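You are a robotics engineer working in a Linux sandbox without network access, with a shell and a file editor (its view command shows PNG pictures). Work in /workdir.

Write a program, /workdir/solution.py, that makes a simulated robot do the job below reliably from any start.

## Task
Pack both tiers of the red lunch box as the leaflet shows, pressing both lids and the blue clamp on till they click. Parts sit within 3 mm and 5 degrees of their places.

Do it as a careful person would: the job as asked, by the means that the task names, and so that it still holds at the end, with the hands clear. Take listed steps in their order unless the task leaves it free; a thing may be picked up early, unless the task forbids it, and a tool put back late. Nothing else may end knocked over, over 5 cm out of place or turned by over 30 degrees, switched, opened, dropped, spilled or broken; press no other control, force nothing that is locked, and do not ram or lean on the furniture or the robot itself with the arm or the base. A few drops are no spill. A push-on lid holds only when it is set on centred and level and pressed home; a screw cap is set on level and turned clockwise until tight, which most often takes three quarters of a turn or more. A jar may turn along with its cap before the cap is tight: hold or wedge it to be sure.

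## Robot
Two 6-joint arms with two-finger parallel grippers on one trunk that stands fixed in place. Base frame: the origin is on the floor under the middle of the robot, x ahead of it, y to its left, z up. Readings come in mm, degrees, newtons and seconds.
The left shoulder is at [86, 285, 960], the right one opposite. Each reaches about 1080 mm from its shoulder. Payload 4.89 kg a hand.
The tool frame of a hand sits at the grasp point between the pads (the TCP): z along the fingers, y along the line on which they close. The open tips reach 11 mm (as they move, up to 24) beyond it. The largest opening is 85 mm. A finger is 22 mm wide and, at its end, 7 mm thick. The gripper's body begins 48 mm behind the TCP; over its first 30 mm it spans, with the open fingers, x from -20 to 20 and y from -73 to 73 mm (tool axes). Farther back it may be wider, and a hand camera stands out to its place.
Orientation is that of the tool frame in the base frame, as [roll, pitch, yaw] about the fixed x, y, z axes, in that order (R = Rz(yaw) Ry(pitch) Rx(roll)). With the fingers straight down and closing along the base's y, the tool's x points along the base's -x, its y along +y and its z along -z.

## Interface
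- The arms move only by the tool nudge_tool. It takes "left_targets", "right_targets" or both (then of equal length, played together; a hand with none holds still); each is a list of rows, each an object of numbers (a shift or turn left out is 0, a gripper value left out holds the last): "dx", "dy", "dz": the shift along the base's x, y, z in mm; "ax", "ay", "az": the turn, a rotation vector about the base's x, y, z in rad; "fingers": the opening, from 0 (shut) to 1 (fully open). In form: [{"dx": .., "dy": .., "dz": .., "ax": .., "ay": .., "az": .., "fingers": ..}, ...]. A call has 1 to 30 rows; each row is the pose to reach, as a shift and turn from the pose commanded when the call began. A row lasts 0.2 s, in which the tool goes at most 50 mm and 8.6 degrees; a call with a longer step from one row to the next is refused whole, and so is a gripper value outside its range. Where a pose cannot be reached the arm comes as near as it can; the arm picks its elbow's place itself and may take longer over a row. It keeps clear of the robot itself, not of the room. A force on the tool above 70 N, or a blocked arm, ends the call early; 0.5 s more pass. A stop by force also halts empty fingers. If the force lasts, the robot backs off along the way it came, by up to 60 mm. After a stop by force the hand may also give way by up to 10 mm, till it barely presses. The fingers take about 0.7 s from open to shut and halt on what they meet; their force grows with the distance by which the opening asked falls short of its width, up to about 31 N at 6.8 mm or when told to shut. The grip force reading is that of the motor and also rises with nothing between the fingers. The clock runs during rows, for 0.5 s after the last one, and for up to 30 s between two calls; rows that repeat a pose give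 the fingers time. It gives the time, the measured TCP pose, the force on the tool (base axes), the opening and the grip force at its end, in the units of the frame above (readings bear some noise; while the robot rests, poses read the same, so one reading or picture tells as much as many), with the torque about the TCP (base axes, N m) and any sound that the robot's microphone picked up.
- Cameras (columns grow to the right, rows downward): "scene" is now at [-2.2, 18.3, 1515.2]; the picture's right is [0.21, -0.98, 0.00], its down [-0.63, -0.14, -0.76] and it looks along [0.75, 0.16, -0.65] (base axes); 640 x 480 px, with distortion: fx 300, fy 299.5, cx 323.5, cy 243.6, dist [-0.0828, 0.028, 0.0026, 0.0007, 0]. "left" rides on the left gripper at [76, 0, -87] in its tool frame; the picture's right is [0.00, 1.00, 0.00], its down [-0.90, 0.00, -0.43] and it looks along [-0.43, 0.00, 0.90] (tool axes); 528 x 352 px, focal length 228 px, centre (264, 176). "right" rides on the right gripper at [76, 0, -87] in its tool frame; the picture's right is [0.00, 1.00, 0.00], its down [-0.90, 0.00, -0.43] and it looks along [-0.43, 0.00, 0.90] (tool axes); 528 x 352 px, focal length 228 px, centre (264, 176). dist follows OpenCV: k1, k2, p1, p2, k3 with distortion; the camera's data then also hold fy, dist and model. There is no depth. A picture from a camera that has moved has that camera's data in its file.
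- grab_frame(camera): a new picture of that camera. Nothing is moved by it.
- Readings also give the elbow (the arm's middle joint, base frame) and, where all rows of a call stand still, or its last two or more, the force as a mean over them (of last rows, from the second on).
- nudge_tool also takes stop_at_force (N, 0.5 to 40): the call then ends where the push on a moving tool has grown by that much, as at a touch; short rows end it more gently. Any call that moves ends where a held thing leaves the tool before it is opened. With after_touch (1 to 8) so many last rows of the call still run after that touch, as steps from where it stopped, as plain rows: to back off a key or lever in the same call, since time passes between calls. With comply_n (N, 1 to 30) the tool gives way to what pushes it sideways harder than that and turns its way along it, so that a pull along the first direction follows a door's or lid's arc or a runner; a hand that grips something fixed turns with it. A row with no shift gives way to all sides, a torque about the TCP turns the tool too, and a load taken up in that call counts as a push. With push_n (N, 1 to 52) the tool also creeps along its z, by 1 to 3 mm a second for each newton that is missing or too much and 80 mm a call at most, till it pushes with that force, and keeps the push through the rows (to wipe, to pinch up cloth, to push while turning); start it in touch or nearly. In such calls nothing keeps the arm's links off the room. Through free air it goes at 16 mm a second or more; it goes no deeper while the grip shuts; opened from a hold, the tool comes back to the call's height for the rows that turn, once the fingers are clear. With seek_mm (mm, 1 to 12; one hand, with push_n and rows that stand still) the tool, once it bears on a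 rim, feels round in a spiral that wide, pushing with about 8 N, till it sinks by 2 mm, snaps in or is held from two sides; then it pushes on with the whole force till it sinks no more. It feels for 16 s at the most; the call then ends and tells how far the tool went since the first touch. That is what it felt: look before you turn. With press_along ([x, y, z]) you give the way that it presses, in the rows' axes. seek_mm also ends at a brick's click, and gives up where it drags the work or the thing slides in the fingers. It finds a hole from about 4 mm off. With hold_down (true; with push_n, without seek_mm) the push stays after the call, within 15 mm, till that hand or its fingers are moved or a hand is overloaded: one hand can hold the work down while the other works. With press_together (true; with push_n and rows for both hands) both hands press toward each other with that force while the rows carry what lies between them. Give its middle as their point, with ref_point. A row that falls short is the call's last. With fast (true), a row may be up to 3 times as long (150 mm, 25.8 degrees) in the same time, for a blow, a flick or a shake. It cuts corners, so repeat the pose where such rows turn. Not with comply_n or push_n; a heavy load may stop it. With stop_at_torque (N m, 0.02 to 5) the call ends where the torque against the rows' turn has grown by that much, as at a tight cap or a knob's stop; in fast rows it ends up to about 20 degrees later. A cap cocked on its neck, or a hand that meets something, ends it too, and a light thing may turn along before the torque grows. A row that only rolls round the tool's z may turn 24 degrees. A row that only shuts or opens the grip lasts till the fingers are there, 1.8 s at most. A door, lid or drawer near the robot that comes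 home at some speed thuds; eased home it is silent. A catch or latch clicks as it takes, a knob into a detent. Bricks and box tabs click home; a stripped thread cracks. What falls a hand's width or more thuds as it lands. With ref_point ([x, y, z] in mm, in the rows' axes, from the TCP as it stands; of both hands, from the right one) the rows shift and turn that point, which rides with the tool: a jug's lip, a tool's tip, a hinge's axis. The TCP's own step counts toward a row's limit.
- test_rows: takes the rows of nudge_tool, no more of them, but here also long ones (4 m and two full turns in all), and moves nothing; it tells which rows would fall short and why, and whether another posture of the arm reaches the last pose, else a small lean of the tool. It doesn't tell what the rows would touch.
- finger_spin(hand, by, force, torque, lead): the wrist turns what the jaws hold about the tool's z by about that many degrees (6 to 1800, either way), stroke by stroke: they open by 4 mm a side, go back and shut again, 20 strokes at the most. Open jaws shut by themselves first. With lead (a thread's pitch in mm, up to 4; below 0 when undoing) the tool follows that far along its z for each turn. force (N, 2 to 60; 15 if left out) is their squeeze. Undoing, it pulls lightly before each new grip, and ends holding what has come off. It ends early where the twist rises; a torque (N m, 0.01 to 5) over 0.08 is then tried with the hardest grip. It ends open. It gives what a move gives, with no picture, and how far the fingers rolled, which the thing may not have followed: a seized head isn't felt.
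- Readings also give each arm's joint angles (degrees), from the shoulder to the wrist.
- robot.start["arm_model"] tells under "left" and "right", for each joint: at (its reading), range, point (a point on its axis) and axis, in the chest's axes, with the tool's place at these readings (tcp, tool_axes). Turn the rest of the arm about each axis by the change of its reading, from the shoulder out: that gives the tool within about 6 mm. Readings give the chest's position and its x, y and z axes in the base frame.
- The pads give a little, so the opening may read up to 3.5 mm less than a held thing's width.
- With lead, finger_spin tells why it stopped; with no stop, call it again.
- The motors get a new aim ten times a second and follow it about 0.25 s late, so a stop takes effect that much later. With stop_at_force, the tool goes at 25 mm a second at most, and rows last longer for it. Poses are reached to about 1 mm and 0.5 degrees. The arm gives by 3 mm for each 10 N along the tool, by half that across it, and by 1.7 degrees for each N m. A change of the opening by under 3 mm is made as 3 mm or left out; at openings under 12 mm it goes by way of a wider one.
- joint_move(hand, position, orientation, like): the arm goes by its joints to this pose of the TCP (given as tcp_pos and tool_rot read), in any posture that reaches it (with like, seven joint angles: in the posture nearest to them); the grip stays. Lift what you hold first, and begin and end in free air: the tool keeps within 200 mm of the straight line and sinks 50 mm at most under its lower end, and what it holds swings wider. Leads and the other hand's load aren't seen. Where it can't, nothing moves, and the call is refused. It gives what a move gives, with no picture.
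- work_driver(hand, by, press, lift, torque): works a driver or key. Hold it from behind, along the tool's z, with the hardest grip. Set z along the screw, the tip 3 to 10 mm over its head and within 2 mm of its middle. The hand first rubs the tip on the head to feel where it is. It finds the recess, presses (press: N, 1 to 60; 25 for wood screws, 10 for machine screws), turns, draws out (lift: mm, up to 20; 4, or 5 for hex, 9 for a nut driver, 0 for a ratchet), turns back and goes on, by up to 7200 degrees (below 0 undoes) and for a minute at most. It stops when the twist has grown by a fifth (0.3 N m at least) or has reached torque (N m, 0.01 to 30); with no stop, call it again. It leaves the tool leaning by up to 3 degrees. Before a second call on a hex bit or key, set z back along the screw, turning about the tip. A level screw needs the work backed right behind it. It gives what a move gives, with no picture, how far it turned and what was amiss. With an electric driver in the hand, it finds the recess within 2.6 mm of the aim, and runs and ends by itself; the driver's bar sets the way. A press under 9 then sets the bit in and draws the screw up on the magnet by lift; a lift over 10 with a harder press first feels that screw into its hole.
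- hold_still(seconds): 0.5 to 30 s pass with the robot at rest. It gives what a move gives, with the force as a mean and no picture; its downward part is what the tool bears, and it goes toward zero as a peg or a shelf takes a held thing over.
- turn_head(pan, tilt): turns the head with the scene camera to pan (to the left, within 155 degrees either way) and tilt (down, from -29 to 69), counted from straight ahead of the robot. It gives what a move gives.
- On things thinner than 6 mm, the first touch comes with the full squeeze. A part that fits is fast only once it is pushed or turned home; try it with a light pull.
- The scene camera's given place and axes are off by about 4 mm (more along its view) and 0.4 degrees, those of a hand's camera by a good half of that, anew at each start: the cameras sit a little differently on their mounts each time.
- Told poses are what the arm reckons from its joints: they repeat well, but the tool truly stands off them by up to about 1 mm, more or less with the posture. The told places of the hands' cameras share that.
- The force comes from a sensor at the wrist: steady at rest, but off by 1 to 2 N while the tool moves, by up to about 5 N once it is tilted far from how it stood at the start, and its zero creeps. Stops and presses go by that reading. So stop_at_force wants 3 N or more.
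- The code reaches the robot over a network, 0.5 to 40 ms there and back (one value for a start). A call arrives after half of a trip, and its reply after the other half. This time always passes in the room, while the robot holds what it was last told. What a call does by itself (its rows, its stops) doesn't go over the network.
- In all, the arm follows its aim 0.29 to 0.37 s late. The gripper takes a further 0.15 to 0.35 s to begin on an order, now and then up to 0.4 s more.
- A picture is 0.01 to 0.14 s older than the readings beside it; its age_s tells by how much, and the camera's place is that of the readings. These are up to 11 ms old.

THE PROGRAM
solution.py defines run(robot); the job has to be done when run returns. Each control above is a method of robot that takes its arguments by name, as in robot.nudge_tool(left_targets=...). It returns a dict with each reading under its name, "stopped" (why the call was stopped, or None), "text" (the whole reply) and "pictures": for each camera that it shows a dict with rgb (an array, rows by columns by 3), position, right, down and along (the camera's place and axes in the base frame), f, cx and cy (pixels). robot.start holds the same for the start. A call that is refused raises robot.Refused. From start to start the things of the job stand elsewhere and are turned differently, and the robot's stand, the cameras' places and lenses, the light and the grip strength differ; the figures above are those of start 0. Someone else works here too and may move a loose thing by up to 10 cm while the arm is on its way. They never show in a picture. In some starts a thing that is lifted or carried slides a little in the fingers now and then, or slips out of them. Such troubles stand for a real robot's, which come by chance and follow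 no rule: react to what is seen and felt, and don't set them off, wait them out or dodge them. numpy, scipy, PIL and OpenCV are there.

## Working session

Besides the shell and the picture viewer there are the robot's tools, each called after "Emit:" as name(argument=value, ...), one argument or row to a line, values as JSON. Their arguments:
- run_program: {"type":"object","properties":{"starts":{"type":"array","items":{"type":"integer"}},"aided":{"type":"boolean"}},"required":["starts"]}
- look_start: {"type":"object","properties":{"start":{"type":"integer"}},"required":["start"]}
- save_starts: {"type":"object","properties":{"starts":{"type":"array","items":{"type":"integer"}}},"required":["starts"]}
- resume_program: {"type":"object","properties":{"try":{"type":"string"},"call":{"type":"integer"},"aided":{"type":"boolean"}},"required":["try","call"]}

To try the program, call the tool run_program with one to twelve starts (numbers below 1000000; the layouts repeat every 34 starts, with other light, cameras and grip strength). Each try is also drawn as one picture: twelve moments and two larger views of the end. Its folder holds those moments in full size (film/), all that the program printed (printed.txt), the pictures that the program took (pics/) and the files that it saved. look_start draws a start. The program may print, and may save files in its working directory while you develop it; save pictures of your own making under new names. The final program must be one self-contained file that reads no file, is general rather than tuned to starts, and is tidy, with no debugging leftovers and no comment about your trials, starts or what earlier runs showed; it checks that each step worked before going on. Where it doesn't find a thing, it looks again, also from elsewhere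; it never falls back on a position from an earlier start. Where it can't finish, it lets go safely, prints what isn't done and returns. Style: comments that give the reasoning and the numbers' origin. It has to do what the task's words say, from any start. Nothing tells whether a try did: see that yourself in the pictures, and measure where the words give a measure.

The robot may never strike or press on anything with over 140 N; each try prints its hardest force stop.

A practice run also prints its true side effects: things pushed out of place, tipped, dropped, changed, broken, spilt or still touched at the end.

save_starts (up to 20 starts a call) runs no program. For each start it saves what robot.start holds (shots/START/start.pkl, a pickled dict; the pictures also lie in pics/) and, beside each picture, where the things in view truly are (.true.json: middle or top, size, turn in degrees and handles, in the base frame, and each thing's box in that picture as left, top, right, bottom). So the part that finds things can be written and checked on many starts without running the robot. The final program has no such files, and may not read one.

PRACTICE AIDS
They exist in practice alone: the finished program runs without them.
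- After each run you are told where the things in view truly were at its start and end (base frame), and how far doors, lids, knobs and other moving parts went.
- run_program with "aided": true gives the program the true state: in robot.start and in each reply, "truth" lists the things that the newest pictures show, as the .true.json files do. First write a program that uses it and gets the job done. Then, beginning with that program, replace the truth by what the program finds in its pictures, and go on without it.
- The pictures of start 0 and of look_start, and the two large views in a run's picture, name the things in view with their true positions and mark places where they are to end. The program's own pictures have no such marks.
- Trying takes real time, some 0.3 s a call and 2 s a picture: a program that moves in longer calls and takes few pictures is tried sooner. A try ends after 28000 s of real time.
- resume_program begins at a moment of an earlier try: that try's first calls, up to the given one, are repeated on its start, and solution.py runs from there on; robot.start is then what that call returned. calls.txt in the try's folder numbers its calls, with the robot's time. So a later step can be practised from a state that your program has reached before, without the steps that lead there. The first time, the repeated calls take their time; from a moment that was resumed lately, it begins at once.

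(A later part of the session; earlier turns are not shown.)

View /workdir/tmp/a.png

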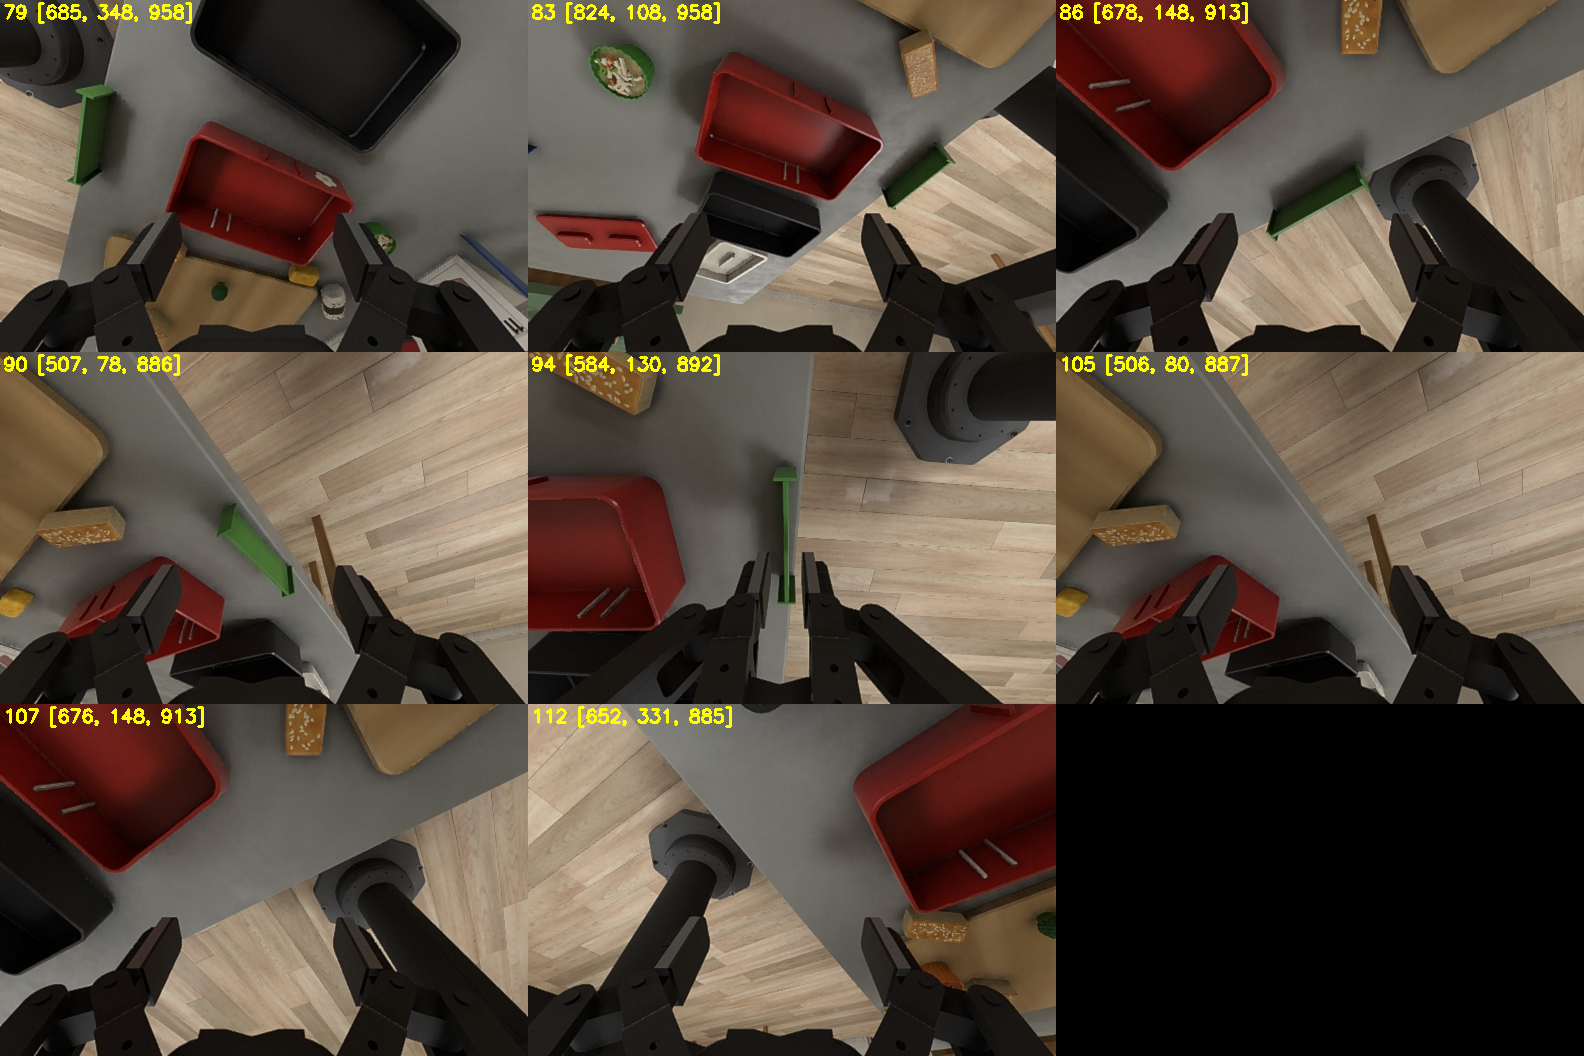

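```bash
cd /workdir/src; cat g_job.py
```

```text
# ------------------------------------------------------------------- the job

class Place:
    """Where the leaflet wants one part: on which base, where along and across the box
    and turned how, and how high its bottom then is over the table."""

    def __init__(self, shape, base, x, y, yaw, level):
        self.shape, self.base, self.level = shape, base, TABLE + level
        self.local = pose((x, y, 0), turn(Z * yaw))
        self.thing, self.done = None, False
        self.tries = self.arrivals = 0

    def pose(self, base):
        place = base.pose @ self.local
        return pose(np.r_[place[:2, 3], self.level + self.shape.half[2]], place[:3, :3])


def leaflet():
    """The leaflet's steps in their order.  x runs along the box toward the end with the
    ribs; the places were measured on the leaflet's drawings, with the box as the scale."""
    return [Place(shape, base, x, y, yaw, level) for shape, base, level, yaw, spots in (
        (DIVIDER, BOX, 4, 90, [(26, 0)]),
        (ROLL, BOX, 4, 90, [(-65, 0), (-29.8, 0), (5.4, 0)]),
        (TOAST, BOX, 4, 90, [(41.7, 0), (68.6, 0)]),
        (INNER_LID, BOX, 41, 0, [(0, 0)]),
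        (TIER, INNER_LID, 55, 0, [(0, 0)]),
        (SALAD, TIER, 63.7, 0, [(-58.2, 0)]),
        (STEW, TIER, 63.7, 0, [(58.2, 0)]),
        (OMELETTE, TIER, 63.7, 0, [(0, 35.4), (0, 12.4)]),
        (SAUSAGE, TIER, 63.7, 0, [(0, -11.8), (0, -35.2)]),
        (BROCCOLI, TIER, 63.7, 0, [(-55.2, 36), (55.2, 36)]),
        (TOMATO, TIER, 63.7, 0, [(-55.2, -36), (55.2, -36)]),
        (LID, TIER, 96, 0, [(0, 0)]),
        (CLAMP, LID, 15, 90, [(0, 0)])) for x, y in spots]


CLICKING = (INNER_LID, LID, CLAMP)
# The left camera's places (x, y), headings and slants that show its half of the table
# from three sides; the right one's are mirrored.
SURVEY = ((780, 440, 90, 25), (780, 230, 90, 25), (740, 30, 80, 25), (700, 120, 10, 30), (540, 110, 0, 30),
          (560, 450, 0, 30), (720, 430, 0, 30), (780, 560, -90, 25), (780, 300, -90, 25), (720, 80, -70, 30))


class Job:
    """Works through the leaflet, one look and one move at a time."""

    def __init__(self, robot):
        self.table = Table()
        self.arms = [Arm(robot, side, self.table) for side in ('left', 'right')]
        self.active = self.arms[0]
        self.places = leaflet()
        self.surveys = 0
        self.strayed = None         # a part of the box that has to be found again

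    def use(self, arm):
        """Only one arm at a time is over the table."""
        for other in self.arms:
            if other is not arm:
                other.park()
        self.active = arm
        return arm

    def base_of(self, place):
        return self.table.of(place.base)[0]

    # ---- looking

    def survey(self):
        """Pictures of the whole table, each time from somewhat different places."""
        shift = np.array(((0, 0, 0), (30, 60, -25), (-20, -60, -25))[self.surveys % 3])
        self.surveys += 1
        views = []
        for arm in self.arms:
            self.use(arm).set_fingers(OPEN)
            for x, y, course, slant in SURVEY:
                eye = (np.array([x, y, 1050]) + shift) * (1, arm.sign, 1)
                arm.travel(arm.within_reach([arm.viewpoint(eye, arm.sign * course, slant)])[0])
                views.append(arm.look())
        return views

    def take_stock(self):
        """Finds all things, and the errors of the cameras' colours and mounts and of the arms' heights."""
        for arm in self.arms:
            arm.park()
        views = self.survey()
        for arm in self.arms:
            greys = np.vstack([view.greys()[1] for view in views if view.camera is arm.camera])
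            arm.camera.balance = np.median(greys / greys.mean(1, keepdims=True), 0).astype(np.float32)
        if self.table.take_stock(views):
            views += self.survey()
            self.table.find_stock(views)
        if not self.table.of(BOX):
            raise Trouble('the lunch box is not to be seen')
        self.table.face_box(views)
        for arm in self.arms[::-1]:
            tried = []
            while len(tried) < 3 and not self.attempt(self.touch_table, arm, tried):
                self.attempt(self.inspect, self.table.of(BOX)[0])
            for view in views:
                if view.camera is arm.camera:
                    view.tool = shifted(view.tool, Z * arm.bias)
                    view.update()
        self.table.calibrate(views)
        self.strayed = self.table.of(BOX)[0]

    def touch_table(self, arm, tried):
        """Ties the arm's heights to the table, by a touch on a free spot near the box
        that was not tried before; returns whether it could."""
        room = self.table.room(self.table.without(self.table.board) + tried)
        merit = np.minimum(room, 60) - np.linalg.norm(MAP[..., :2] - self.table.of(BOX)[0].middle[:2], axis=2) / 20
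        merit += np.minimum(spare_reach(arm, MAP + Z * (TABLE + 60)) - 20, 0)
        spot = MAP[np.unravel_index(np.argmax(merit), merit.shape)]
        tried.append(Thing(STEW, pose(spot)))
        level, space = float(self.table.ground(spot)), arm.space()
        tools = [pose(spot + Z * (level + tip_reach(16)), turn(Z * yaw) @ turn(Y * 180)) for yaw in range(-90, 91, 30)]
        tool = max(tools, key=lambda tool: space.shaft(arm, tool, 16, ROOMY) - arm.strain(tool))
        self.use(arm).set_fingers(16)
        arm.travel(shifted(tool, Z * 20))
        if not arm.go(shifted(tool, Z * -10), 2, stop_at_force=4):
            raise Trouble('the table is lower than it looks')
        arm.go(shifted(arm.aim, Z * -2.5), pressing=True)
        bias = level + tip_reach(arm.opening) - arm.tool[2, 3]
        arm.rise(25)
        if abs(bias) < 3:       # the arm's reckoning is better than that, so something lay in the way
            arm.bias = bias
            arm.tool = arm.aim = shifted(arm.tool, Z * bias)
        return abs(bias) < 3

    def looker(self, thing):
        """The arm that reaches the thing best, with a preference for the one at work."""
        merits = [min(spare_reach(arm, thing.middle), 60) + 25 * (arm is self.active) for arm in self.arms]
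        return self.use(self.arms[np.argmax(merits)])

    def inspect(self, thing):
        """Measures a thing from close by.  If it isn't where it was, looks ever farther afield."""
        for attempt in range(4):
            arm = self.looker(thing)
            views = arm.look_at(thing, 3 if attempt or thing.mishaps or thing.shape in (ROLL, TOAST, BROCCOLI) else 2)
            self.table.notice(views, thing)
            # A poor fit is only believed once looks from elsewhere have found nothing better.  If the
            # last view alone is poor, someone has just moved the thing, or there is glare on it.
            if (self.table.locate(thing, views, 15) and thing.score > 0.42 - 0.04 * attempt
                    and (attempt or support(thing, views[-1:], self.table.without(thing)) > 0.2)):
                return views
            print(f'The {thing.shape.name} is not where it was; looking for it.')
            thing.packed &= thing.shape in FLOORS
            if not (attempt < 2 and self.table.locate(thing, arm.look_at(thing, 3, 130), 160)):
                self.seek(thing)
        raise Trouble(f'the {thing.shape.name} is not to be found')

    def seek(self, thing):
        """Looks over the whole table for whatever is most like the thing."""
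        views = self.survey()
        self.table.notice(views, thing)
        self.table.locate(thing, views, 1e4)

    # ---- handling

    def take(self, thing, move):
        """Comes down on a thing, ready to stop at a touch, and grips it."""
        arm, grip = self.use(move.arm), move.grip
        space = self.table.space(thing, thing.pose)
        tool = move.start @ grip.tool
        arm.set_fingers(space.widest(arm, tool, grip.width))
        arm.travel(arm.within_reach([tool @ pose(Z * -35)])[0])

        # A last look: someone may have moved it, and this arm's own camera knows best.
        view, before, others = arm.look(), thing.pose, self.table.without(thing)
        if len(seen_edges(thing, view, others)[0]) > 20:      # unless the box hides it
            fit([thing], [view], [leeway((2, 2, 0.5), (0.5, 0.5, 2))], others, (5, 3, 2, 1.5))
            if support(thing, [view], others) < 0.2:
                thing.pose, thing.unseen = before, not thing.unseen
                if thing.unseen:        # twice in a row it is rather glare or shade
                    raise Mishap(f'the {thing.shape.name} has gone from under the hand')
        thing.unseen = False
        tool = thing.pose @ inverse(before) @ tool
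        arm.go(tool @ pose(Z * -25))
        if arm.go(tool, 4, stop_at_force=6):
            arm.go(tool @ pose(Z * -35))
            raise Mishap(f'the fingers met something beside the {thing.shape.name}')
        if not arm.close_on(grip):
            self.let_go(arm, space.widest(arm, tool, grip.width), 35)
            raise Mishap(f'the fingers missed the {thing.shape.name}')
        arm.load, arm.hold, arm.grip = thing, inverse(grip.tool), grip
        thing.pose, thing.packed, thing.origin = arm.tool @ arm.hold, False, thing.middle

    def let_go(self, arm, opening, lift):
        arm.load = None
        arm.set_fingers(opening)
        arm.rise(lift)

    def measure_load(self, arm, seating):
        """Finds how a rigid part really sits in the hand, and returns a view of the rest.
        Food is squeezed out of shape, so it is better measured once it is set down."""
        thing = arm.load
        if not arm.feels_load():
            raise Mishap(f'the {thing.shape.name} has slipped out of the hand')
        view, others, before, results = arm.look(), self.table.without(thing), thing.pose, []
        around = view.ignoring(thing)
        if thing.shape.form == 'flat':
            # The pads square it up, but it may slide between them.  The red lid is held off its
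            # middle and may also swivel about them; its weight never lets it swivel upward.
            pads = moved(arm.tool, Z * 12) - thing.middle
            for sag, pivot in [(0, 0 * X), (5, 0 * X), (10, 0 * X)] + [(0, pads)] * (thing.shape is LID):
                thing.pose = shifted(before, Z * -sag)
                prior = leeway((3, 0.7, 1), (0.3, 5, 1), arm.tool[:3, :3], pivot)
                fit([thing], [view], [prior], others, (10, 6, 4, 3, 2, 1.5))
                bonus = -sag / 70 if not pivot.any() else 0.1 if before[2, 3] - thing.middle[2] > 1.2 else -1
                results.append((weakest_support(thing, [view], others) + bonus, thing.pose))
            thing.score, thing.pose = max(results, key=lambda result: result[0])
            # Held by the very tips, it would give way when it is felt into its place.
            if thing.score < 0.35 or (seating and before[2, 3] - thing.middle[2] > 5):
                raise Mishap(f'the {thing.shape.name} does not sit in the hand as it should')
            arm.hold = inverse(arm.tool) @ thing.pose
        return around

    @staticmethod
    def tool_for(arm, goal):
        """The tool pose that puts the load at the goal; round food may face any way."""
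        if arm.load.shape.form == 'round':
            planned = goal @ arm.grip.tool
            held = planned @ arm.hold
            goal = pose(goal[:3, 3], turn_onto(held[:3, 2], goal[:3, 2]) @ held[:3, :3])
        return goal @ inverse(arm.hold)

    def put(self, arm, goal, place=None):
        """Sets the load down at the goal, which is its place or a free spot."""
        thing = arm.load
        arm.rise(float(self.table.space(thing, thing.pose).lift(thing.corners()[:, 2].min())))
        lift = Z * self.table.space(thing, goal).lift(moved(goal, thing.shape.corners)[:, 2].min())
        # From over the place too little of the base shows, so it is first seen from elsewhere.  The
        # hand keeps its attitude, which makes the camera's errors the same for the part and its base.
        hover, lookouts, views = shifted(self.tool_for(arm, goal), lift), [], []
        if place and thing.shape in (INNER_LID, TIER, LID):
            lookouts = [shifted(hover, 15 * Z + side * 110 * goal[:3, 1]) for side in (-1, 1)]
        elif place and thing.shape.form != 'flat':
            lookouts = [arm.lookout(hover[:3, :3], self.base_of(place))]
        for tool in lookouts:
            arm.travel(arm.clear_above(tool))
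            views.append(arm.look().ignoring(thing))
        arm.travel(hover)
        views.append(self.measure_load(arm, bool(place)))
        if place:
            base = self.base_of(place)
            relative = inverse(base.pose) @ goal
            if not self.table.follow(base, views, thing):
                self.strayed = base
                raise Mishap(f'the {base.shape.name} is not where it was')
            goal = base.pose @ relative
        else:
            self.table.notice(views, thing)
        tool, space = self.tool_for(arm, goal), self.table.space(thing, goal)
        if place and space.shaft(arm, tool, round(arm.opening)) < -1.5:
            raise Mishap(f'the {thing.shape.name} has shifted too far in the hand')
        arm.go(arm.within_reach([shifted(tool, lift)])[0])
        if place and thing.shape.form == 'flat':
            self.seat(arm, goal)
        else:
            # A rigid part goes down till it touches; food would be dented by that.
            beyond = 8 if thing.shape.form == 'flat' else 0.3
            arm.go(shifted(tool, Z * -beyond), 3, stop_at_force=4)
            if arm.tool[2, 3] - tool[2, 3] > 4 + beyond:
                arm.rise(lift[2])
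                raise Mishap(f'the {thing.shape.name} met something on its way down')
        self.let_go(arm, space.widest(arm, arm.tool, arm.grip.width), lift[2])

    def correction(self, thing, move):
        """The move's goal, if packed food can get there without being lifted out; else None."""
        goal = min(twins(thing.shape, move.goal), key=lambda twin: np.abs(twin - move.start).sum())
        way = moved(goal, thing.shape.corners) - moved(move.start, thing.shape.corners)
        if not thing.packed or thing.shape.form == 'flat' or np.linalg.norm(way, axis=1).max() >= 8:
            return None
        gap = self.table.space(thing, goal).shaft(move.arm, goal @ move.grip.tool, move.grip.width + SNUG)
        return goal if gap > -0.5 else None

    def correct(self, arm, step):
        """Shifts the load by a small step, in its own axes.  That is more exact than setting it down
        anew, since the step was measured against the box in the very same pictures."""
        thing, tool = arm.load, arm.load.pose @ step @ arm.grip.tool
        space = self.table.space(thing, tool @ arm.hold)
        arm.go(shifted(arm.aim, Z * 2))
        arm.go(shifted(tool, Z * 2), 2)
        arm.go(tool, 2, stop_at_force=4)
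        self.let_go(arm, space.widest(arm, arm.tool, arm.grip.width), float(space.lift(thing.level)))

    def seat(self, arm, goal):
< truncated lines 289-295 >
... @ inverse(arm.hold)
            arm.go(pose(np.r_[tool[:2, 3], arm.tool[2, 3]], tool[:3, :3]))
            free = arm.sense()
            arm.go(shifted(tool, Z * -1), 1.5, stop_at_force=4)
            above, tried = arm.tool[2, 3] - tool[2, 3], inverse(goal) @ thing.pose
            if above < 0.4 * fitting.heights.min():
                if self.press_home(arm, tool):
                    return
                break       # so hard a push may have shifted it in the fingers
            offset = fitting.next_offset(np.r_[tried[:2, 3], heading(tried[:3, 0])], above, self.feel(arm, free))
            arm.go(shifted(arm.tool, Z * (max(fitting.heights.min() - above, 0) + 3)))
        arm.rise(30)
        raise Mishap(f'the {thing.shape.name} does not go in')

    def has_slid(self, arm):
        """Measures the load again.  A slight difference is left aside, to keep what has been felt."""
        arm.rise(25)
        hold, corners = arm.hold, arm.load.corners()
        self.measure_load(arm, True)
        if np.linalg.norm(arm.load.corners() - corners, axis=1).mean() < 2:
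            arm.hold = hold
        return arm.hold is not hold

    @staticmethod
    def press_home(arm, tool):
        """Presses the part down, till it clicks if it has a catch; returns whether it did.
        The catches take at about 20 N."""
        catch = arm.load.shape in CLICKING
        while not arm.clicked and arm.force[2] < (33 if catch else 5) and arm.aim[2, 3] > tool[2, 3] - 18:
            arm.go(shifted(arm.aim, Z * -2), pressing=True)
        arm.go(shifted(arm.aim, Z * (arm.tool[2, 3] - arm.aim[2, 3])))
        return arm.clicked or not catch

    @staticmethod
    def feel(arm, free):
        """Presses lightly on whatever is in the way.  The torque tells where the part bears."""
        arm.go(shifted(arm.aim, Z * -2.5), pressing=True)
        force, torque, _ = (now - before for now, before in zip(arm.sense(), free))
        drop = arm.tool[2, 3] - arm.load.corners()[:, 2].min()
        lever = np.cross(Z, torque + drop * np.cross(Z, force)) / max(force[2], 1)
        return moved(inverse(arm.load.pose), arm.tool[:3, 3] + lever)[:2]

    # ---- deciding

    def takers(self, place):
        """The arms that reach the place."""
        point = place.pose(self.base_of(place))[:3, 3] + Z * 70
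        return [arm for arm in self.arms if spare_reach(arm, point) > 0] or self.arms

    def direct(self, thing, start, place, ignored=()):
        """The best single move from a pose to the place, or None."""
        goal, there = place.pose(self.base_of(place)), copy.copy(thing)
        there.pose = start
        return best_move(self.arms, there, [(twin, 0) for twin in twins(thing.shape, goal)],
                         self.table.space(thing, start, ignored), self.table.space(thing, goal, ignored),
                         thing.shape.form == 'flat')

    def aside(self, thing, takers, keep_clear=(), ignored=()):
        """The best move to a free spot that one of the takers reaches, or None."""
        goals = resting_goals(self.table, thing, free_spots(self.table, thing, self.arms, takers, keep_clear))
        return best_move(self.arms, thing, goals, self.table.space(thing, thing.pose, ignored),
                         Space(self.table, self.table.without(thing))) if goals else None

    def plan(self, thing, place, ignored=()):
        """The next move toward a place, and whether it gets there.  A detour by a free spot
        is worth it where it saves much leaning or squeezing."""
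        direct = self.direct(thing, thing.pose, place, ignored)
        if direct and direct.cost < 11:
            return direct, True
        detour = self.aside(thing, self.takers(place), ignored=ignored)
        if detour and angle(detour.goal[:3, 2], Z) < 5:
            then = self.direct(thing, detour.goal, place, ignored)
            if not then or (direct and direct.cost < detour.cost + then.cost + 3):
                return direct, True
        return (direct, True) if direct and (not detour or direct.cost < detour.cost) else (detour, False)

    def carry(self, thing, move, place=None):
        """Makes a planned move.  A part with a catch is in place once it has clicked; any other
        is only taken to be so after the next look at it."""
        if not move:
            raise Mishap(f'there is no way to move the {thing.shape.name}')
        thing.mishaps += 1      # unless all goes well
        near = self.correction(thing, move) if place else None
        self.take(thing, move)
        if near is None:
            self.put(move.arm, move.goal, place)
        else:
            self.correct(move.arm, inverse(move.start) @ near)
        thing.mishaps -= 1
        if place:
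            thing.packed, thing.level = True, place.level
            place.arrivals += 1
            if thing.shape in CLICKING:
                thing.pose, place.done = place.pose(self.base_of(place)), True

    def make_room(self, thing, place):
        """Moves away a loose neighbour that keeps the hand from the thing or its place.
        If that is no help, the thing itself is pushed into the open, or drawn to its place."""
        goal = Thing(thing.shape, place.pose(self.base_of(place)))
        loose = sorted((other for other in self.table.without(thing)[2:] if not other.packed), key=lambda other: min(
            cKDTree(other.cloud()).query([thing.middle + 30 * Z, goal.middle + 60 * Z])[0]))
        for count in range(1, min(len(loose), 4) + 1):
            if self.plan(thing, place, loose[:count])[0]:
                blocker = loose[count - 1]
                self.inspect(blocker)
                self.carry(blocker, self.aside(blocker, self.arms, [Thing(LID, thing.pose), Thing(BOARD, goal.pose)]))
                return
        on_table = thing.shape.radius < 60 and self.table.floor(thing, thing.middle) == self.table.ground(thing.middle)
        options = list(shoves(self.table, self.arms, thing)) if on_table and not self.aside(thing, self.arms) else []
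        if not options:
            place.arrivals += thing.packed      # a slight error may have to stay
            thing.mishaps += 1
            way = (goal.middle - thing.middle) * (1, 1, 0)
            if not thing.packed or thing.shape.form == 'flat' or length(way) < 2.5:
                raise Mishap(f'the {thing.shape.name} cannot be gripped')
            self.drag(thing, way)
        else:
            helpful = (option for option in options if self.grippable(thing, 50 * option[2]))
            self.shove(thing, *next(helpful, options[0]))

    def grippable(self, thing, shift):
        """Whether the thing could be picked up if it lay so far from where it does."""
        before, thing.pose = thing.pose, shifted(thing.pose, shift)
        move, thing.pose = self.aside(thing, self.arms), before
        return bool(move)

    def shove(self, thing, arm, tool, way):
        """Pushes a thing along the table with shut fingers, which start about 10 mm behind it."""
        self.use(arm).set_fingers(0)
        arm.travel(arm.within_reach([shifted(tool, Z * 35)])[0])
        if not arm.go(tool, 4, stop_at_force=5):
            arm.go(shifted(tool, 60 * way), 4, stop_at_force=5)
            thing.pose = shifted(thing.pose, way * max((arm.tool - tool)[:3, 3] @ way - 8, 0))
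            arm.go(shifted(arm.aim, -5 * way))
        arm.rise(35)

    def drag(self, thing, way):
        """Draws food along under the shut fingertips, where they cannot get around it.
        A tomato rolls, and so comes only half as far as they go."""
        way = way * (2 if thing.shape is TOMATO else 1)
        arm, tool = best_touch(self.table, self.arms, thing, way)
        self.use(arm).set_fingers(0)
        arm.travel(arm.within_reach([shifted(tool, Z * 50)])[0])
        if not arm.go(shifted(tool, Z * 1.5), 4, stop_at_force=3):
            arm.go(shifted(tool, Z * -1), 1, pressing=True)       # 2 to 3 N, too little for a dent
            arm.go(shifted(arm.aim, way), 1, pressing=True, stop_at_force=4)
        arm.rise(50)

    def draw_box_near(self):
        """Makes the next move toward having the box within reach; returns whether it is."""
        box = self.table.of(BOX)[0]
        goal, in_way = nearer_box(self.table, self.arms, [place for place in self.places if not place.done])
        if np.allclose(goal, box.pose):
            return True
        thing = min(in_way, key=lambda thing: thing.tilt, default=box)
        self.inspect(thing)
        if in_way:
            berth = [Thing(BOX, goal @ pose(shift)) for shift in block((-12, 12), (-12, 12), [0])]
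            self.carry(thing, self.aside(thing, self.arms, berth))
        else:
            here, there = self.table.space(box, box.pose), self.table.space(box, goal)
            self.carry(box, best_move(self.arms, box, [(goal, 0)], here, there))
            box.packed = True
            self.inspect(box)
        return False

    def hemmed_in(self):
        """The loose parts that the hand can get at now, but not once the tier is on the box."""
        box, things, result = self.table.of(BOX)[0], self.table.things, []
        for thing in things[2:]:
            way = (thing.middle - box.middle) * (1, 1, 0)
            if not thing.packed and thing.shape not in (INNER_LID, TIER) and length(way) < 280:
                self.table.things = things + [Thing(TIER, shifted(box.pose, 57 * Z + 4 * unit(way)))]
                later = self.aside(thing, self.arms)
                self.table.things = things
                if not later and self.aside(thing, self.arms):
                    result.append(thing)
        return result

    def recover(self):
        """Empties the hand after a mishap.  What it may still hold is set down on a free spot."""
        arm = self.active
        thing = arm.load
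        if not thing:
            return
        if not arm.feels_load():
            self.let_go(arm, arm.opening, 20)
            thing.pose = self.table.settled(thing)
            return
        goals = resting_goals(self.table, thing, free_spots(self.table, thing, [arm], [arm]))
        goal = End(arm, arm.space(), thing.shape, goals, [arm.grip], False).best(0, 1e3)[1]
        tool = self.tool_for(arm, pose(goals[0][0][:3, 3], thing.pose[:3, :3]) if goal is None else goal)
        arm.travel(shifted(tool, Z * 40))
        arm.go(tool, 3, stop_at_force=4)
        self.let_go(arm, arm.grip.width + 16, 35)

    def attempt(self, step, *arguments):
        """Runs one step of the job and returns its result; None after a mishap."""
        try:
            self.recover()
            if self.strayed:
                self.inspect(self.strayed)
                self.strayed = None
            return step(*arguments)
        except (Mishap, ValueError, IndexError) as mishap:     # the last two where a picture has nothing to fit
            print(f'Trying again: {mishap}.')

    def misplaced(self, place, allowed):
        """Whether the place's part is off by more than so many mm, or 1.6 more in degrees, which
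        keeps it under the task's 5.  A tomato has no top, and a floret stands or clearly lies."""
        thing, goal = place.thing, place.pose(self.base_of(place))
        offset = thing.middle - goal[:3, 3]
        turned = {TOMATO: 0, SAUSAGE: mismatch(SAUSAGE, thing.pose, goal), BROCCOLI: thing.tilt / 8}.get(
            thing.shape, max(mismatch(thing.shape, thing.pose, goal), thing.tilt))
        return length(offset[:2]) > allowed or abs(offset[2]) > 2.5 or turned > allowed + 1.6

    def choose(self, place):
        """Of the loose parts of its kind, the one that lies best."""
        for _ in range(3):
            taken = [other.thing for other in self.places]
            if loose := [thing for thing in self.table.of(place.shape) if thing not in taken]:
                return min(loose, key=lambda thing: thing.tilt + length(thing.middle - self.base_of(place).middle) / 20)
            self.table.find_stock(self.survey())
        raise Trouble(f'no {place.shape.name} is to be found')

    def work_on(self, place):
        """Looks at the place's part, and makes the next move if it isn't in place."""
        thing = place.thing = place.thing or self.choose(place)
        if place.tries % 6 == 5 and not thing.packed:       # so little headway casts doubt on what was seen
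            self.seek(thing)
            self.inspect(self.base_of(place))
        if place is self.places[0] and not thing.packed and place.tries < 8 and not self.draw_box_near():
            return
        if place.shape is INNER_LID and place.tries < 6 and (early := self.hemmed_in()):
            self.inspect(early[0])
            self.carry(early[0], self.aside(early[0], self.arms, [Thing(BOARD, self.base_of(place).pose)]))
            return
        views = self.inspect(thing)
        # The task allows 3 mm and the cameras measure to about 0.6; a part that will not do better gets all of it.
        allowed = min(1.3 + 0.25 * place.arrivals, 2.5) if place.arrivals < 9 else 3.3
        if thing.shape not in CLICKING and not self.misplaced(place, allowed):
            place.done, thing.packed, thing.level = True, True, place.level
            if thing.shape is TIER:     # its ends look alike, but the leaflet has the salad over the rolls
                thing.pose = facing(TIER, thing.pose, self.table.of(BOX)[0].pose)
            self.recheck(place, views)
            return
        move, arrives = self.plan(thing, place)
        if not move:
            self.make_room(thing, place)
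            return
        self.carry(thing, move, place if arrives else None)

    def recheck(self, place, views):
        """The fingers may have nudged what was packed before."""
        for other in self.places:
            if other.done and other.base is place.base and other is not place and other.tries < 10:
                others = self.table.without(other.thing)
                if in_view(other.thing, views, others):
                    fit([other.thing], views, [leeway((3, 3, 0.3), (1, 1, 4))], others, (5, 3, 2, 1.5))
                    other.done = not self.misplaced(other, 2.3) and support(other.thing, views, others) > FOUND

    def pack(self):
        self.take_stock()
        while open_places := [place for place in self.places if not place.done]:
            place = open_places[0]
            if place.tries > 30:
                raise Trouble(f'the {place.shape.name} does not get into its place')
            self.attempt(self.work_on, place)
            place.tries += 1


def run(robot):
    job = Job(robot)
    try:
        job.pack()
        print('The lunch box is packed and closed.')
    except Exception as trouble:        # whatever it is, the hands still have to be emptied and cleared
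        print(f'Stopping: {trouble}. Not done:', ', '.join(place.shape.name for place in job.places if not place.done))
    job.strayed = None
    for arm in (job.active, *job.arms):
        job.attempt(arm.park)
```

```bash
cd /workdir/src; cat e_arm.py
```

```text
# ---------------------------------------------------------------------- arms

SHOULDER = np.array([60, 420, 960])     # the left one's first joint
FULL_STRETCH = 808      # upper arm and forearm are 425 and 392 long; the elbow stays a little bent
ROOMY = 18              # clearance that is enough for travelling
WARY = TABLE + 140      # below this height the hand comes down slowly: the tallest part is 115 high
OPEN = 85
SNUG = 3                # how much wider than a part the fingers have to open at least
SLACK = 0.6             # least grip force on food; empty fingers read up to 0.2


def posture(sign, tools):
    """For tool poses: the arm's stretch, its last joint's angle, and points along its
    wrist and forearm.  The lengths are those of the robot's arm model."""
    shoulder = SHOULDER * (1, sign, 1)
    fingers, thumb = tools[..., :3, 2], tools[..., :3, 0]
    wrist = tools[..., :3, 3] - 242 * fingers - shoulder
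    radius = np.maximum(np.hypot(wrist[..., 0], wrist[..., 1]), 135)
    swing = np.arctan2(wrist[..., 1], wrist[..., 0]) + sign * np.arcsin(134 / radius)
    aside = np.stack([-np.sin(swing), np.cos(swing), 0 * swing], -1)
    link = unit(np.cross(fingers, aside))
    joint = wrist - 100 * link
    forearm = joint + 134 * sign * aside
    roll = np.degrees(np.arctan2((thumb * np.cross(link, fingers)).sum(-1), -(thumb * link).sum(-1)))
    links = np.stack([joint, (joint + forearm) / 2] + [forearm * share for share in (1, 0.87, 0.74)], -2)
    return np.linalg.norm(forearm, axis=-1), roll, links + shoulder


def blend(a, b, step=40, winding=0):
    """Poses from a to b, each at most a step and 7.5 degrees after the last.  The turn
    is split into a lean and a turn about the vertical, so what is level at both
    ends stays level on the way."""
    lean = turn_vector(turn_onto(b[2, :3], a[2, :3]))
    yaw = heading(b[:3, :3] @ (a[:3, :3] @ turn(lean))[0]) + winding
    shift = b[:3, 3] - a[:3, 3]
    count = int(max(length(shift) / step, (abs(yaw) + length(lean)) / 7.5)) + 1
    return [pose(a[:3, 3] + t * shift, turn(Z * yaw * t) @ a[:3, :3] @ turn(lean * t))
            for t in np.arange(1, count + 1) / count]


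def block_gap(points, blocks, gap):
    """The least distance from the points to the blocks, if it is under the given gap."""
    for x0, x1, y0, y1, z0, z1 in blocks:
        x, y, z = points[:, (points[2] > z0 - gap) & (points[2] < z1 + gap)]
        apart = np.maximum.reduce([x0 - x, x - x1, y0 - y, y - y1, z0 - z, z - z1])
        gap = min(gap, apart.min(initial=gap))
    return float(gap)


@functools.lru_cache(maxsize=256)
def hand_corners(opening):
    return np.vstack([block((x0, x1), (-y1, y1), (z0, z1)) for x0, x1, _, y1, z0, z1 in hand_blocks(opening)])


def hand_gap(tool, opening, points, gap=ROOMY):
    local = moved(inverse(tool).astype(np.float32), points).T
    local[1] = np.abs(local[1])
    return block_gap(local[:, (np.abs(local[0]) < 94 + gap) & (local[1] < 85 + gap)], hand_blocks(opening), gap)


class Space:
    """The room that the table and some things leave for an arm.  Where a part is taken
    or set down, the floor is what it rests on and the rim what it has to be lifted over."""

    def __init__(self, table, things, floor=TABLE, rim=TABLE):
        self.table, self.rim = table, rim
        self.middles = np.array([thing.middle for thing in things]).reshape(-1, 3)
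        self.radii = np.array([thing.shape.radius for thing in things])
        self.clouds = []
        for thing in things:
            cloud, up = thing.cloud(), thing.shape.skin[:, 3:] @ thing.pose[2, :3]
            cloud = cloud[(up > -0.9) & (cloud[:, 2] > floor + 1) & ((up < 0.9) | (thing is not table.board))]
            self.clouds.append(cloud[np.argsort(cloud[:, 2])].astype(np.float32))

    def lift(self, bottom):
        """How far a part with its bottom at this height goes straight up to be free."""
        return np.maximum(self.rim + 12 - bottom, 25)

    def points(self, around, radius):
        """The things' surface points near these places and not far below them."""
        apart = np.linalg.norm(self.middles[:, None] - around, axis=2).min(1) - self.radii
        lowest = around[:, 2].min() - radius
        return np.vstack([np.empty((0, 3), np.float32)]
                         + [cloud[np.searchsorted(cloud[:, 2], lowest):]
                            for cloud, near in zip(self.clouds, apart < radius + 60) if near])

    def headroom(self, points):
        return float((points[:, 2] - self.table.ground(points)).min())

    def gap(self, arm, tool, opening, enough=ROOMY):
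        """The clearance of the hand and the arm from the things, up to what is enough."""
        corners = moved(tool, hand_corners(opening))
        links = posture(arm.sign, tool)[2]
        thick = 62      # the wrist's housings reach this far from their axes
        gap = min(enough, self.headroom(links) - thick) if self.headroom(corners) > -0.5 else -9
        if gap > 0:
            near = self.points(links, thick + gap)
            gap = min([gap] + [np.linalg.norm(near - link, axis=1).min(initial=1e3) - thick for link in links])
        return hand_gap(tool, opening, self.points(corners, gap), gap) if gap > 0 else gap

    def shaft(self, arm, tool, opening, enough=12):
        """The clearance at a pose and on the way straight up from it."""
        for height in (0, 14, 30):
            enough = self.gap(arm, shifted(tool, Z * height), opening, enough) if enough > 0 else enough
        return enough

    def widest(self, arm, tool, width):
        """The opening that leaves the fingers as much room outside as toward the part."""
        return max((width + 2 * play for play in (1.5, 2, 3, 4, 5, 6.5, 8)), key=lambda opening: min(
            (opening - width) / 2, self.shaft(arm, tool, opening) + (opening - width) / 8))

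    def load_gap(self, shape, place, enough=ROOMY):
        """The clearance of a part's bounding block."""
        corners = moved(place, shape.corners)
        local = moved(inverse(place), self.points(corners, enough)).T
        return block_gap(local, [np.c_[-shape.half, shape.half].ravel()], min(enough, self.headroom(corners)))


class Arm:
    """One arm with its gripper and camera, and the part that it holds."""

    def __init__(self, robot, side, table):
        self.robot, self.side, self.table = robot, side, table
        self.sign = 1 if side == 'left' else -1
        self.load = self.hold = self.grip = None    # the held part, its pose in the tool frame, the grip
        self.clicked = False
        self.bias = 0.0                             # added to its heights; found by touching the table
        self.read(robot.start)
        self.aim = self.tool
        self.camera = Camera(robot.start['pictures'][side], self.tool)
        self.parking = pose((450, 560 * self.sign, 1050), turn(Y * 180))

    def read(self, reply):
        def value(name):
            return np.array(reply[f'{self.side}_{name}'], float)

        self.tool = pose(value('tcp_pos') + Z * self.bias,
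                         Rotation.from_euler('xyz', value('tool_rot'), degrees=True).as_matrix())
        self.force, self.torque = value('contact_force'), 1000 * value('ft_torque')
        self.opening, self.squeeze = float(value('width')), float(value('grasp_force'))
        self.clicked |= any(sound in str(reply.get('heard')) for sound in ('snap', 'click'))
        if self.load:
            self.load.pose = self.tool @ self.hold

    def sense(self, count=4):
        """Force, torque (N mm) and grip force at rest, as means that even out their noise."""
        readings = []
        for _ in range(count):
            self.read(self.robot.hold_still(seconds=0.5))
            readings.append((self.force, self.torque, self.squeeze))
        return [np.mean(values, 0) for values in zip(*readings)]

    def space(self):
        return Space(self.table, self.table.without(self.load))

    def strain(self, tools):
        """A cost for leaning and for nearing the arm's limits; infinite beyond them."""
        stretch, roll, _ = posture(self.sign, tools)
        lean = np.degrees(np.arccos(np.clip(-tools[..., 2, 2], -1, 1)))
        cost = (lean / 20) ** 2 + np.maximum(stretch - 780, 0) / 20 + np.maximum(np.abs(roll) - 120, 0) / 40
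        return np.where((stretch < FULL_STRETCH) & (np.abs(roll) < 165) & (lean < 63), cost, np.inf)

    # ---- moving

    def nudge(self, poses, opening, **options):
        """One call of the robot's tool; returns why it was stopped, if it was."""
        rows = []
        for target in poses + poses[-1:]:
            values = np.r_[target[:3, 3] - self.aim[:3, 3],
                           np.radians(turn_vector(target[:3, :3] @ self.aim[:3, :3].T))]
            rows.append(dict(zip(('dx', 'dy', 'dz', 'ax', 'ay', 'az'), values.tolist())))
            if opening is not None:
                rows[-1]['fingers'] = float(np.clip((opening - 0.4) / OPEN, 0, 1))
        try:
            reply = self.robot.nudge_tool(**{f'{self.side}_targets': rows}, **options)
        except self.robot.Refused as refusal:
            raise Mishap(f'a move was refused ({refusal})') from refusal
        self.read(reply)
        return reply['stopped'] or ''

    def play(self, poses, opening=None, pressing=False, **options):
        """Goes through the poses and comes to rest; returns whether a touch ended it early.
        Unless the tool is pressing, the next move counts from where it is measured."""
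        target, alarms = poses[-1], 0
        while poses:
            batch, poses = poses[:20], poses[20:]       # 20 rows stay under half a turn
            stopped = self.nudge(batch, opening, **options)
            self.aim = batch[-1] if pressing and not stopped else self.tool
            if ('force' in stopped and 'stop_at_force' in options) or (stopped and opening is not None):
                return True
            if 'left the tool' in stopped and alarms < 4 and self.load and self.feels_load():
                # The pads only lost touch for a moment: go on from here.
                alarms += 1
                here = int(np.argmin([np.linalg.norm((tool - self.aim)[:3] * (300, 300, 300, 1)) for tool in batch]))
                poses = blend(self.aim, batch[here]) + batch[here + 1:] + poses
            elif stopped:
                raise Mishap(f'the {self.side} arm was {stopped}')
        if not pressing and length(self.tool[:3, 3] - target[:3, 3]) > 6:
            raise Mishap(f'the {self.side} arm fell short')
        return False

    def go(self, target, step=25, **options):
        """Moves straight, so many mm in a row."""
        return self.play(blend(self.aim, target, step), **options)

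    def rise(self, height):
        self.play(self.within_reach(blend(self.aim, shifted(self.aim, Z * height), 15)))

    def set_fingers(self, opening, rows=3):
        """The call is repeated if it ends early, as it does when the pads lose touch for a moment."""
        if abs(opening - self.opening) > 1:
            for _ in range(6):
                if not self.play([self.aim] * rows, opening):
                    break

    def close_on(self, grip):
        """Grips a part; returns whether the fingers hold it.  A gentle grip starts slack and is
        taken anew, a bit tighter each time, since the fingers make no steps under 3 mm."""
        if not grip.ask:
            self.set_fingers(0)
            # The pads give by about 3.5 mm, and the reading goes in steps of half a millimetre.
            return max(grip.width - 4.5, grip.width / 2) < self.opening < grip.width + 1.6
        for tighter in np.arange(0, 2.2, 0.3):
            self.set_fingers(grip.ask - tighter, 6)
            if self.sense()[2] > SLACK:
                return True
            self.set_fingers(grip.width + SNUG)
        return False

    def feels_load(self):
        return self.sense()[2] > SLACK / 2 if self.grip.ask else self.opening > self.grip.width / 2

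    def within_reach(self, poses):
        """The poses, drawn in toward the shoulder where they are too far."""
        poses = np.array(poses)
        for _ in range(4):
            stretch, _, links = posture(self.sign, poses)
            inward = unit((links[:, -1] - links[:, -2]) * (1, 1, 0))
            poses[:, :3, 3] += inward * np.maximum(stretch - FULL_STRETCH, 0)[:, None]
        return list(poses)

    def clearance(self, space, tool):
        opening = round(self.opening)
        gap = min(space.gap(self, tool, opening), space.headroom(moved(tool, hand_corners(opening))))
        return min(gap, space.load_gap(self.load.shape, tool @ self.hold)) if self.load else gap

    def clear_above(self, tool):
        """The lowest pose over this one that is within reach and has room all round."""
        space = self.space()
        poses = self.within_reach([shifted(tool, Z * height) for height in range(0, 200, 10)])
        return next((tool for tool in poses if self.clearance(space, tool) >= ROOMY), poses[-1])

    def travel(self, target):
        """Goes up, across and down, as low as there is room, turning the way that
        the wrist's last joint allows."""
        space, start = self.space(), self.aim
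        tight = min(self.clearance(space, start), self.clearance(space, target), 8) - 1
        for level in np.arange(min(start[2, 3], max(target[2, 3], WARY)), 1200, 25):
            ends = [shifted(end, Z * max(level - end[2, 3], 0)) for end in (start, target)]
            for winding in (0, -360, 360):
                across = self.within_reach(ends[:1] + blend(*ends, 40, winding))
                roll = posture(self.sign, np.array(across))[1]
                if np.abs(np.diff(roll)).max() > 90 or np.abs(roll).max() > 173:
                    continue
                up, down = (self.within_reach(blend(*pair)) for pair in ((start, ends[0]), (ends[1], target)))
                if (all(self.clearance(space, tool) >= ROOMY for tool in across)
                        and all(self.clearance(space, tool) > tight for tool in up + down)):
                    high = [tool for tool in down if tool[2, 3] > min(WARY, ends[1][2, 3] - 3)]
                    self.play(up + across + high)
                    self.creep(down[len(high):])
                    return
        raise Mishap(f'the {self.side} arm has no free way')

    def creep(self, poses):
        """Goes slowly down to where someone may have put something since the last look."""
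        start = self.aim
        if poses and self.play(poses, stop_at_force=10):
            self.go(start)
            raise Mishap(f'the {self.side} hand met something that has been moved')

    def park(self):
        if length(self.tool[:3, 3] - self.parking[:3, 3]) > 10:
            self.travel(self.parking)

    # ---- looking

    def look(self):
        """A picture from where the hand is."""
        rgb = self.robot.grab_frame(camera=self.side)['pictures'][self.side]['rgb']
        return View(rgb, self.camera, self.tool, self.opening)

    def viewpoint(self, eye, course, slant, ray=Z):
        """The tool pose in which a ray of the camera starts at the eye, and runs with this
        heading at this angle from straight down."""
        ray = self.camera.mount[:3, :3] @ ray
        axes = turn(Z * course) @ turn(Y * (180 - slant)) @ turn_onto(ray, Z)
        return pose(eye - axes @ self.camera.mount[:3, 3], axes)

    def lookout(self, axes, thing):
        """A low tool pose with this attitude, from which one end of a big part shows beyond the fingers."""
        camera, way = axes @ self.camera.mount[:3], unit(axes[:, 0] * (1, 1, 0))
        end = thing.middle + Z * thing.shape.half[2] + way * ((thing.corners() - thing.middle) @ way).max()
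        ray = camera[:, :3] @ (0, -0.45, 1)
        return pose(end + 125 * ray / ray[2] - camera[:, 3], axes)

    def viewpoints(self, thing, count, distance):
        """Tool poses from which much of the thing shows, from different sides."""
        space, others = self.space(), self.table.without(thing)
        rays = unit(np.array([(0, -0.18, 1), (0, 0.1, 1)]))     # over the fingers or between them
        options = []
        for course, slant, ray in itertools.product(range(0, 360, 30), (22, 34, 46), rays):
            sight = turn(Z * course) @ turn(Y * -slant) @ -Z
            tool = self.viewpoint(thing.middle - distance * sight, course, slant, ray)
            strain = float(self.strain(tool))
            if strain < 9 and self.clearance(space, tool) >= ROOMY:
                seen = seen_skin(thing, View(None, self.camera, tool, self.opening), others, thing.shape.sparse)[1]
                options.append((tool, sight, seen, strain, float(posture(self.sign, tool)[1])))
        chosen, roll = [], posture(self.sign, self.tool)[1]

        def worth(option):
            _, sight, seen, strain, its_roll = option
            new = seen & ~np.any([other[2] for other in chosen] + [~seen], axis=0)
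            apart = min([1.0] + [angle(sight, other[1]) / 50 for other in chosen])
            return (new.sum() + seen.sum() * apart) / (1 + strain / 20 + abs(its_roll - roll) / 1500)

        while options and len(chosen) < count:
            chosen.append(options.pop(int(np.argmax([worth(option) for option in options]))))
        return [option[0] for option in sorted(chosen, key=lambda option: abs(option[4] - roll))]

    def look_at(self, thing, count=2, farther=0):
        """Pictures of the thing from several sides, from where it fills a fifth or more of their height."""
        self.set_fingers(OPEN)
        views = []
        for extra in (0, 50, 100):
            for tool in self.viewpoints(thing, count - len(views), 150 + thing.shape.radius + farther + extra):
                self.travel(tool)
                views.append(self.look())
            if len(views) == count:
                break
        return views or [self.look()]
```

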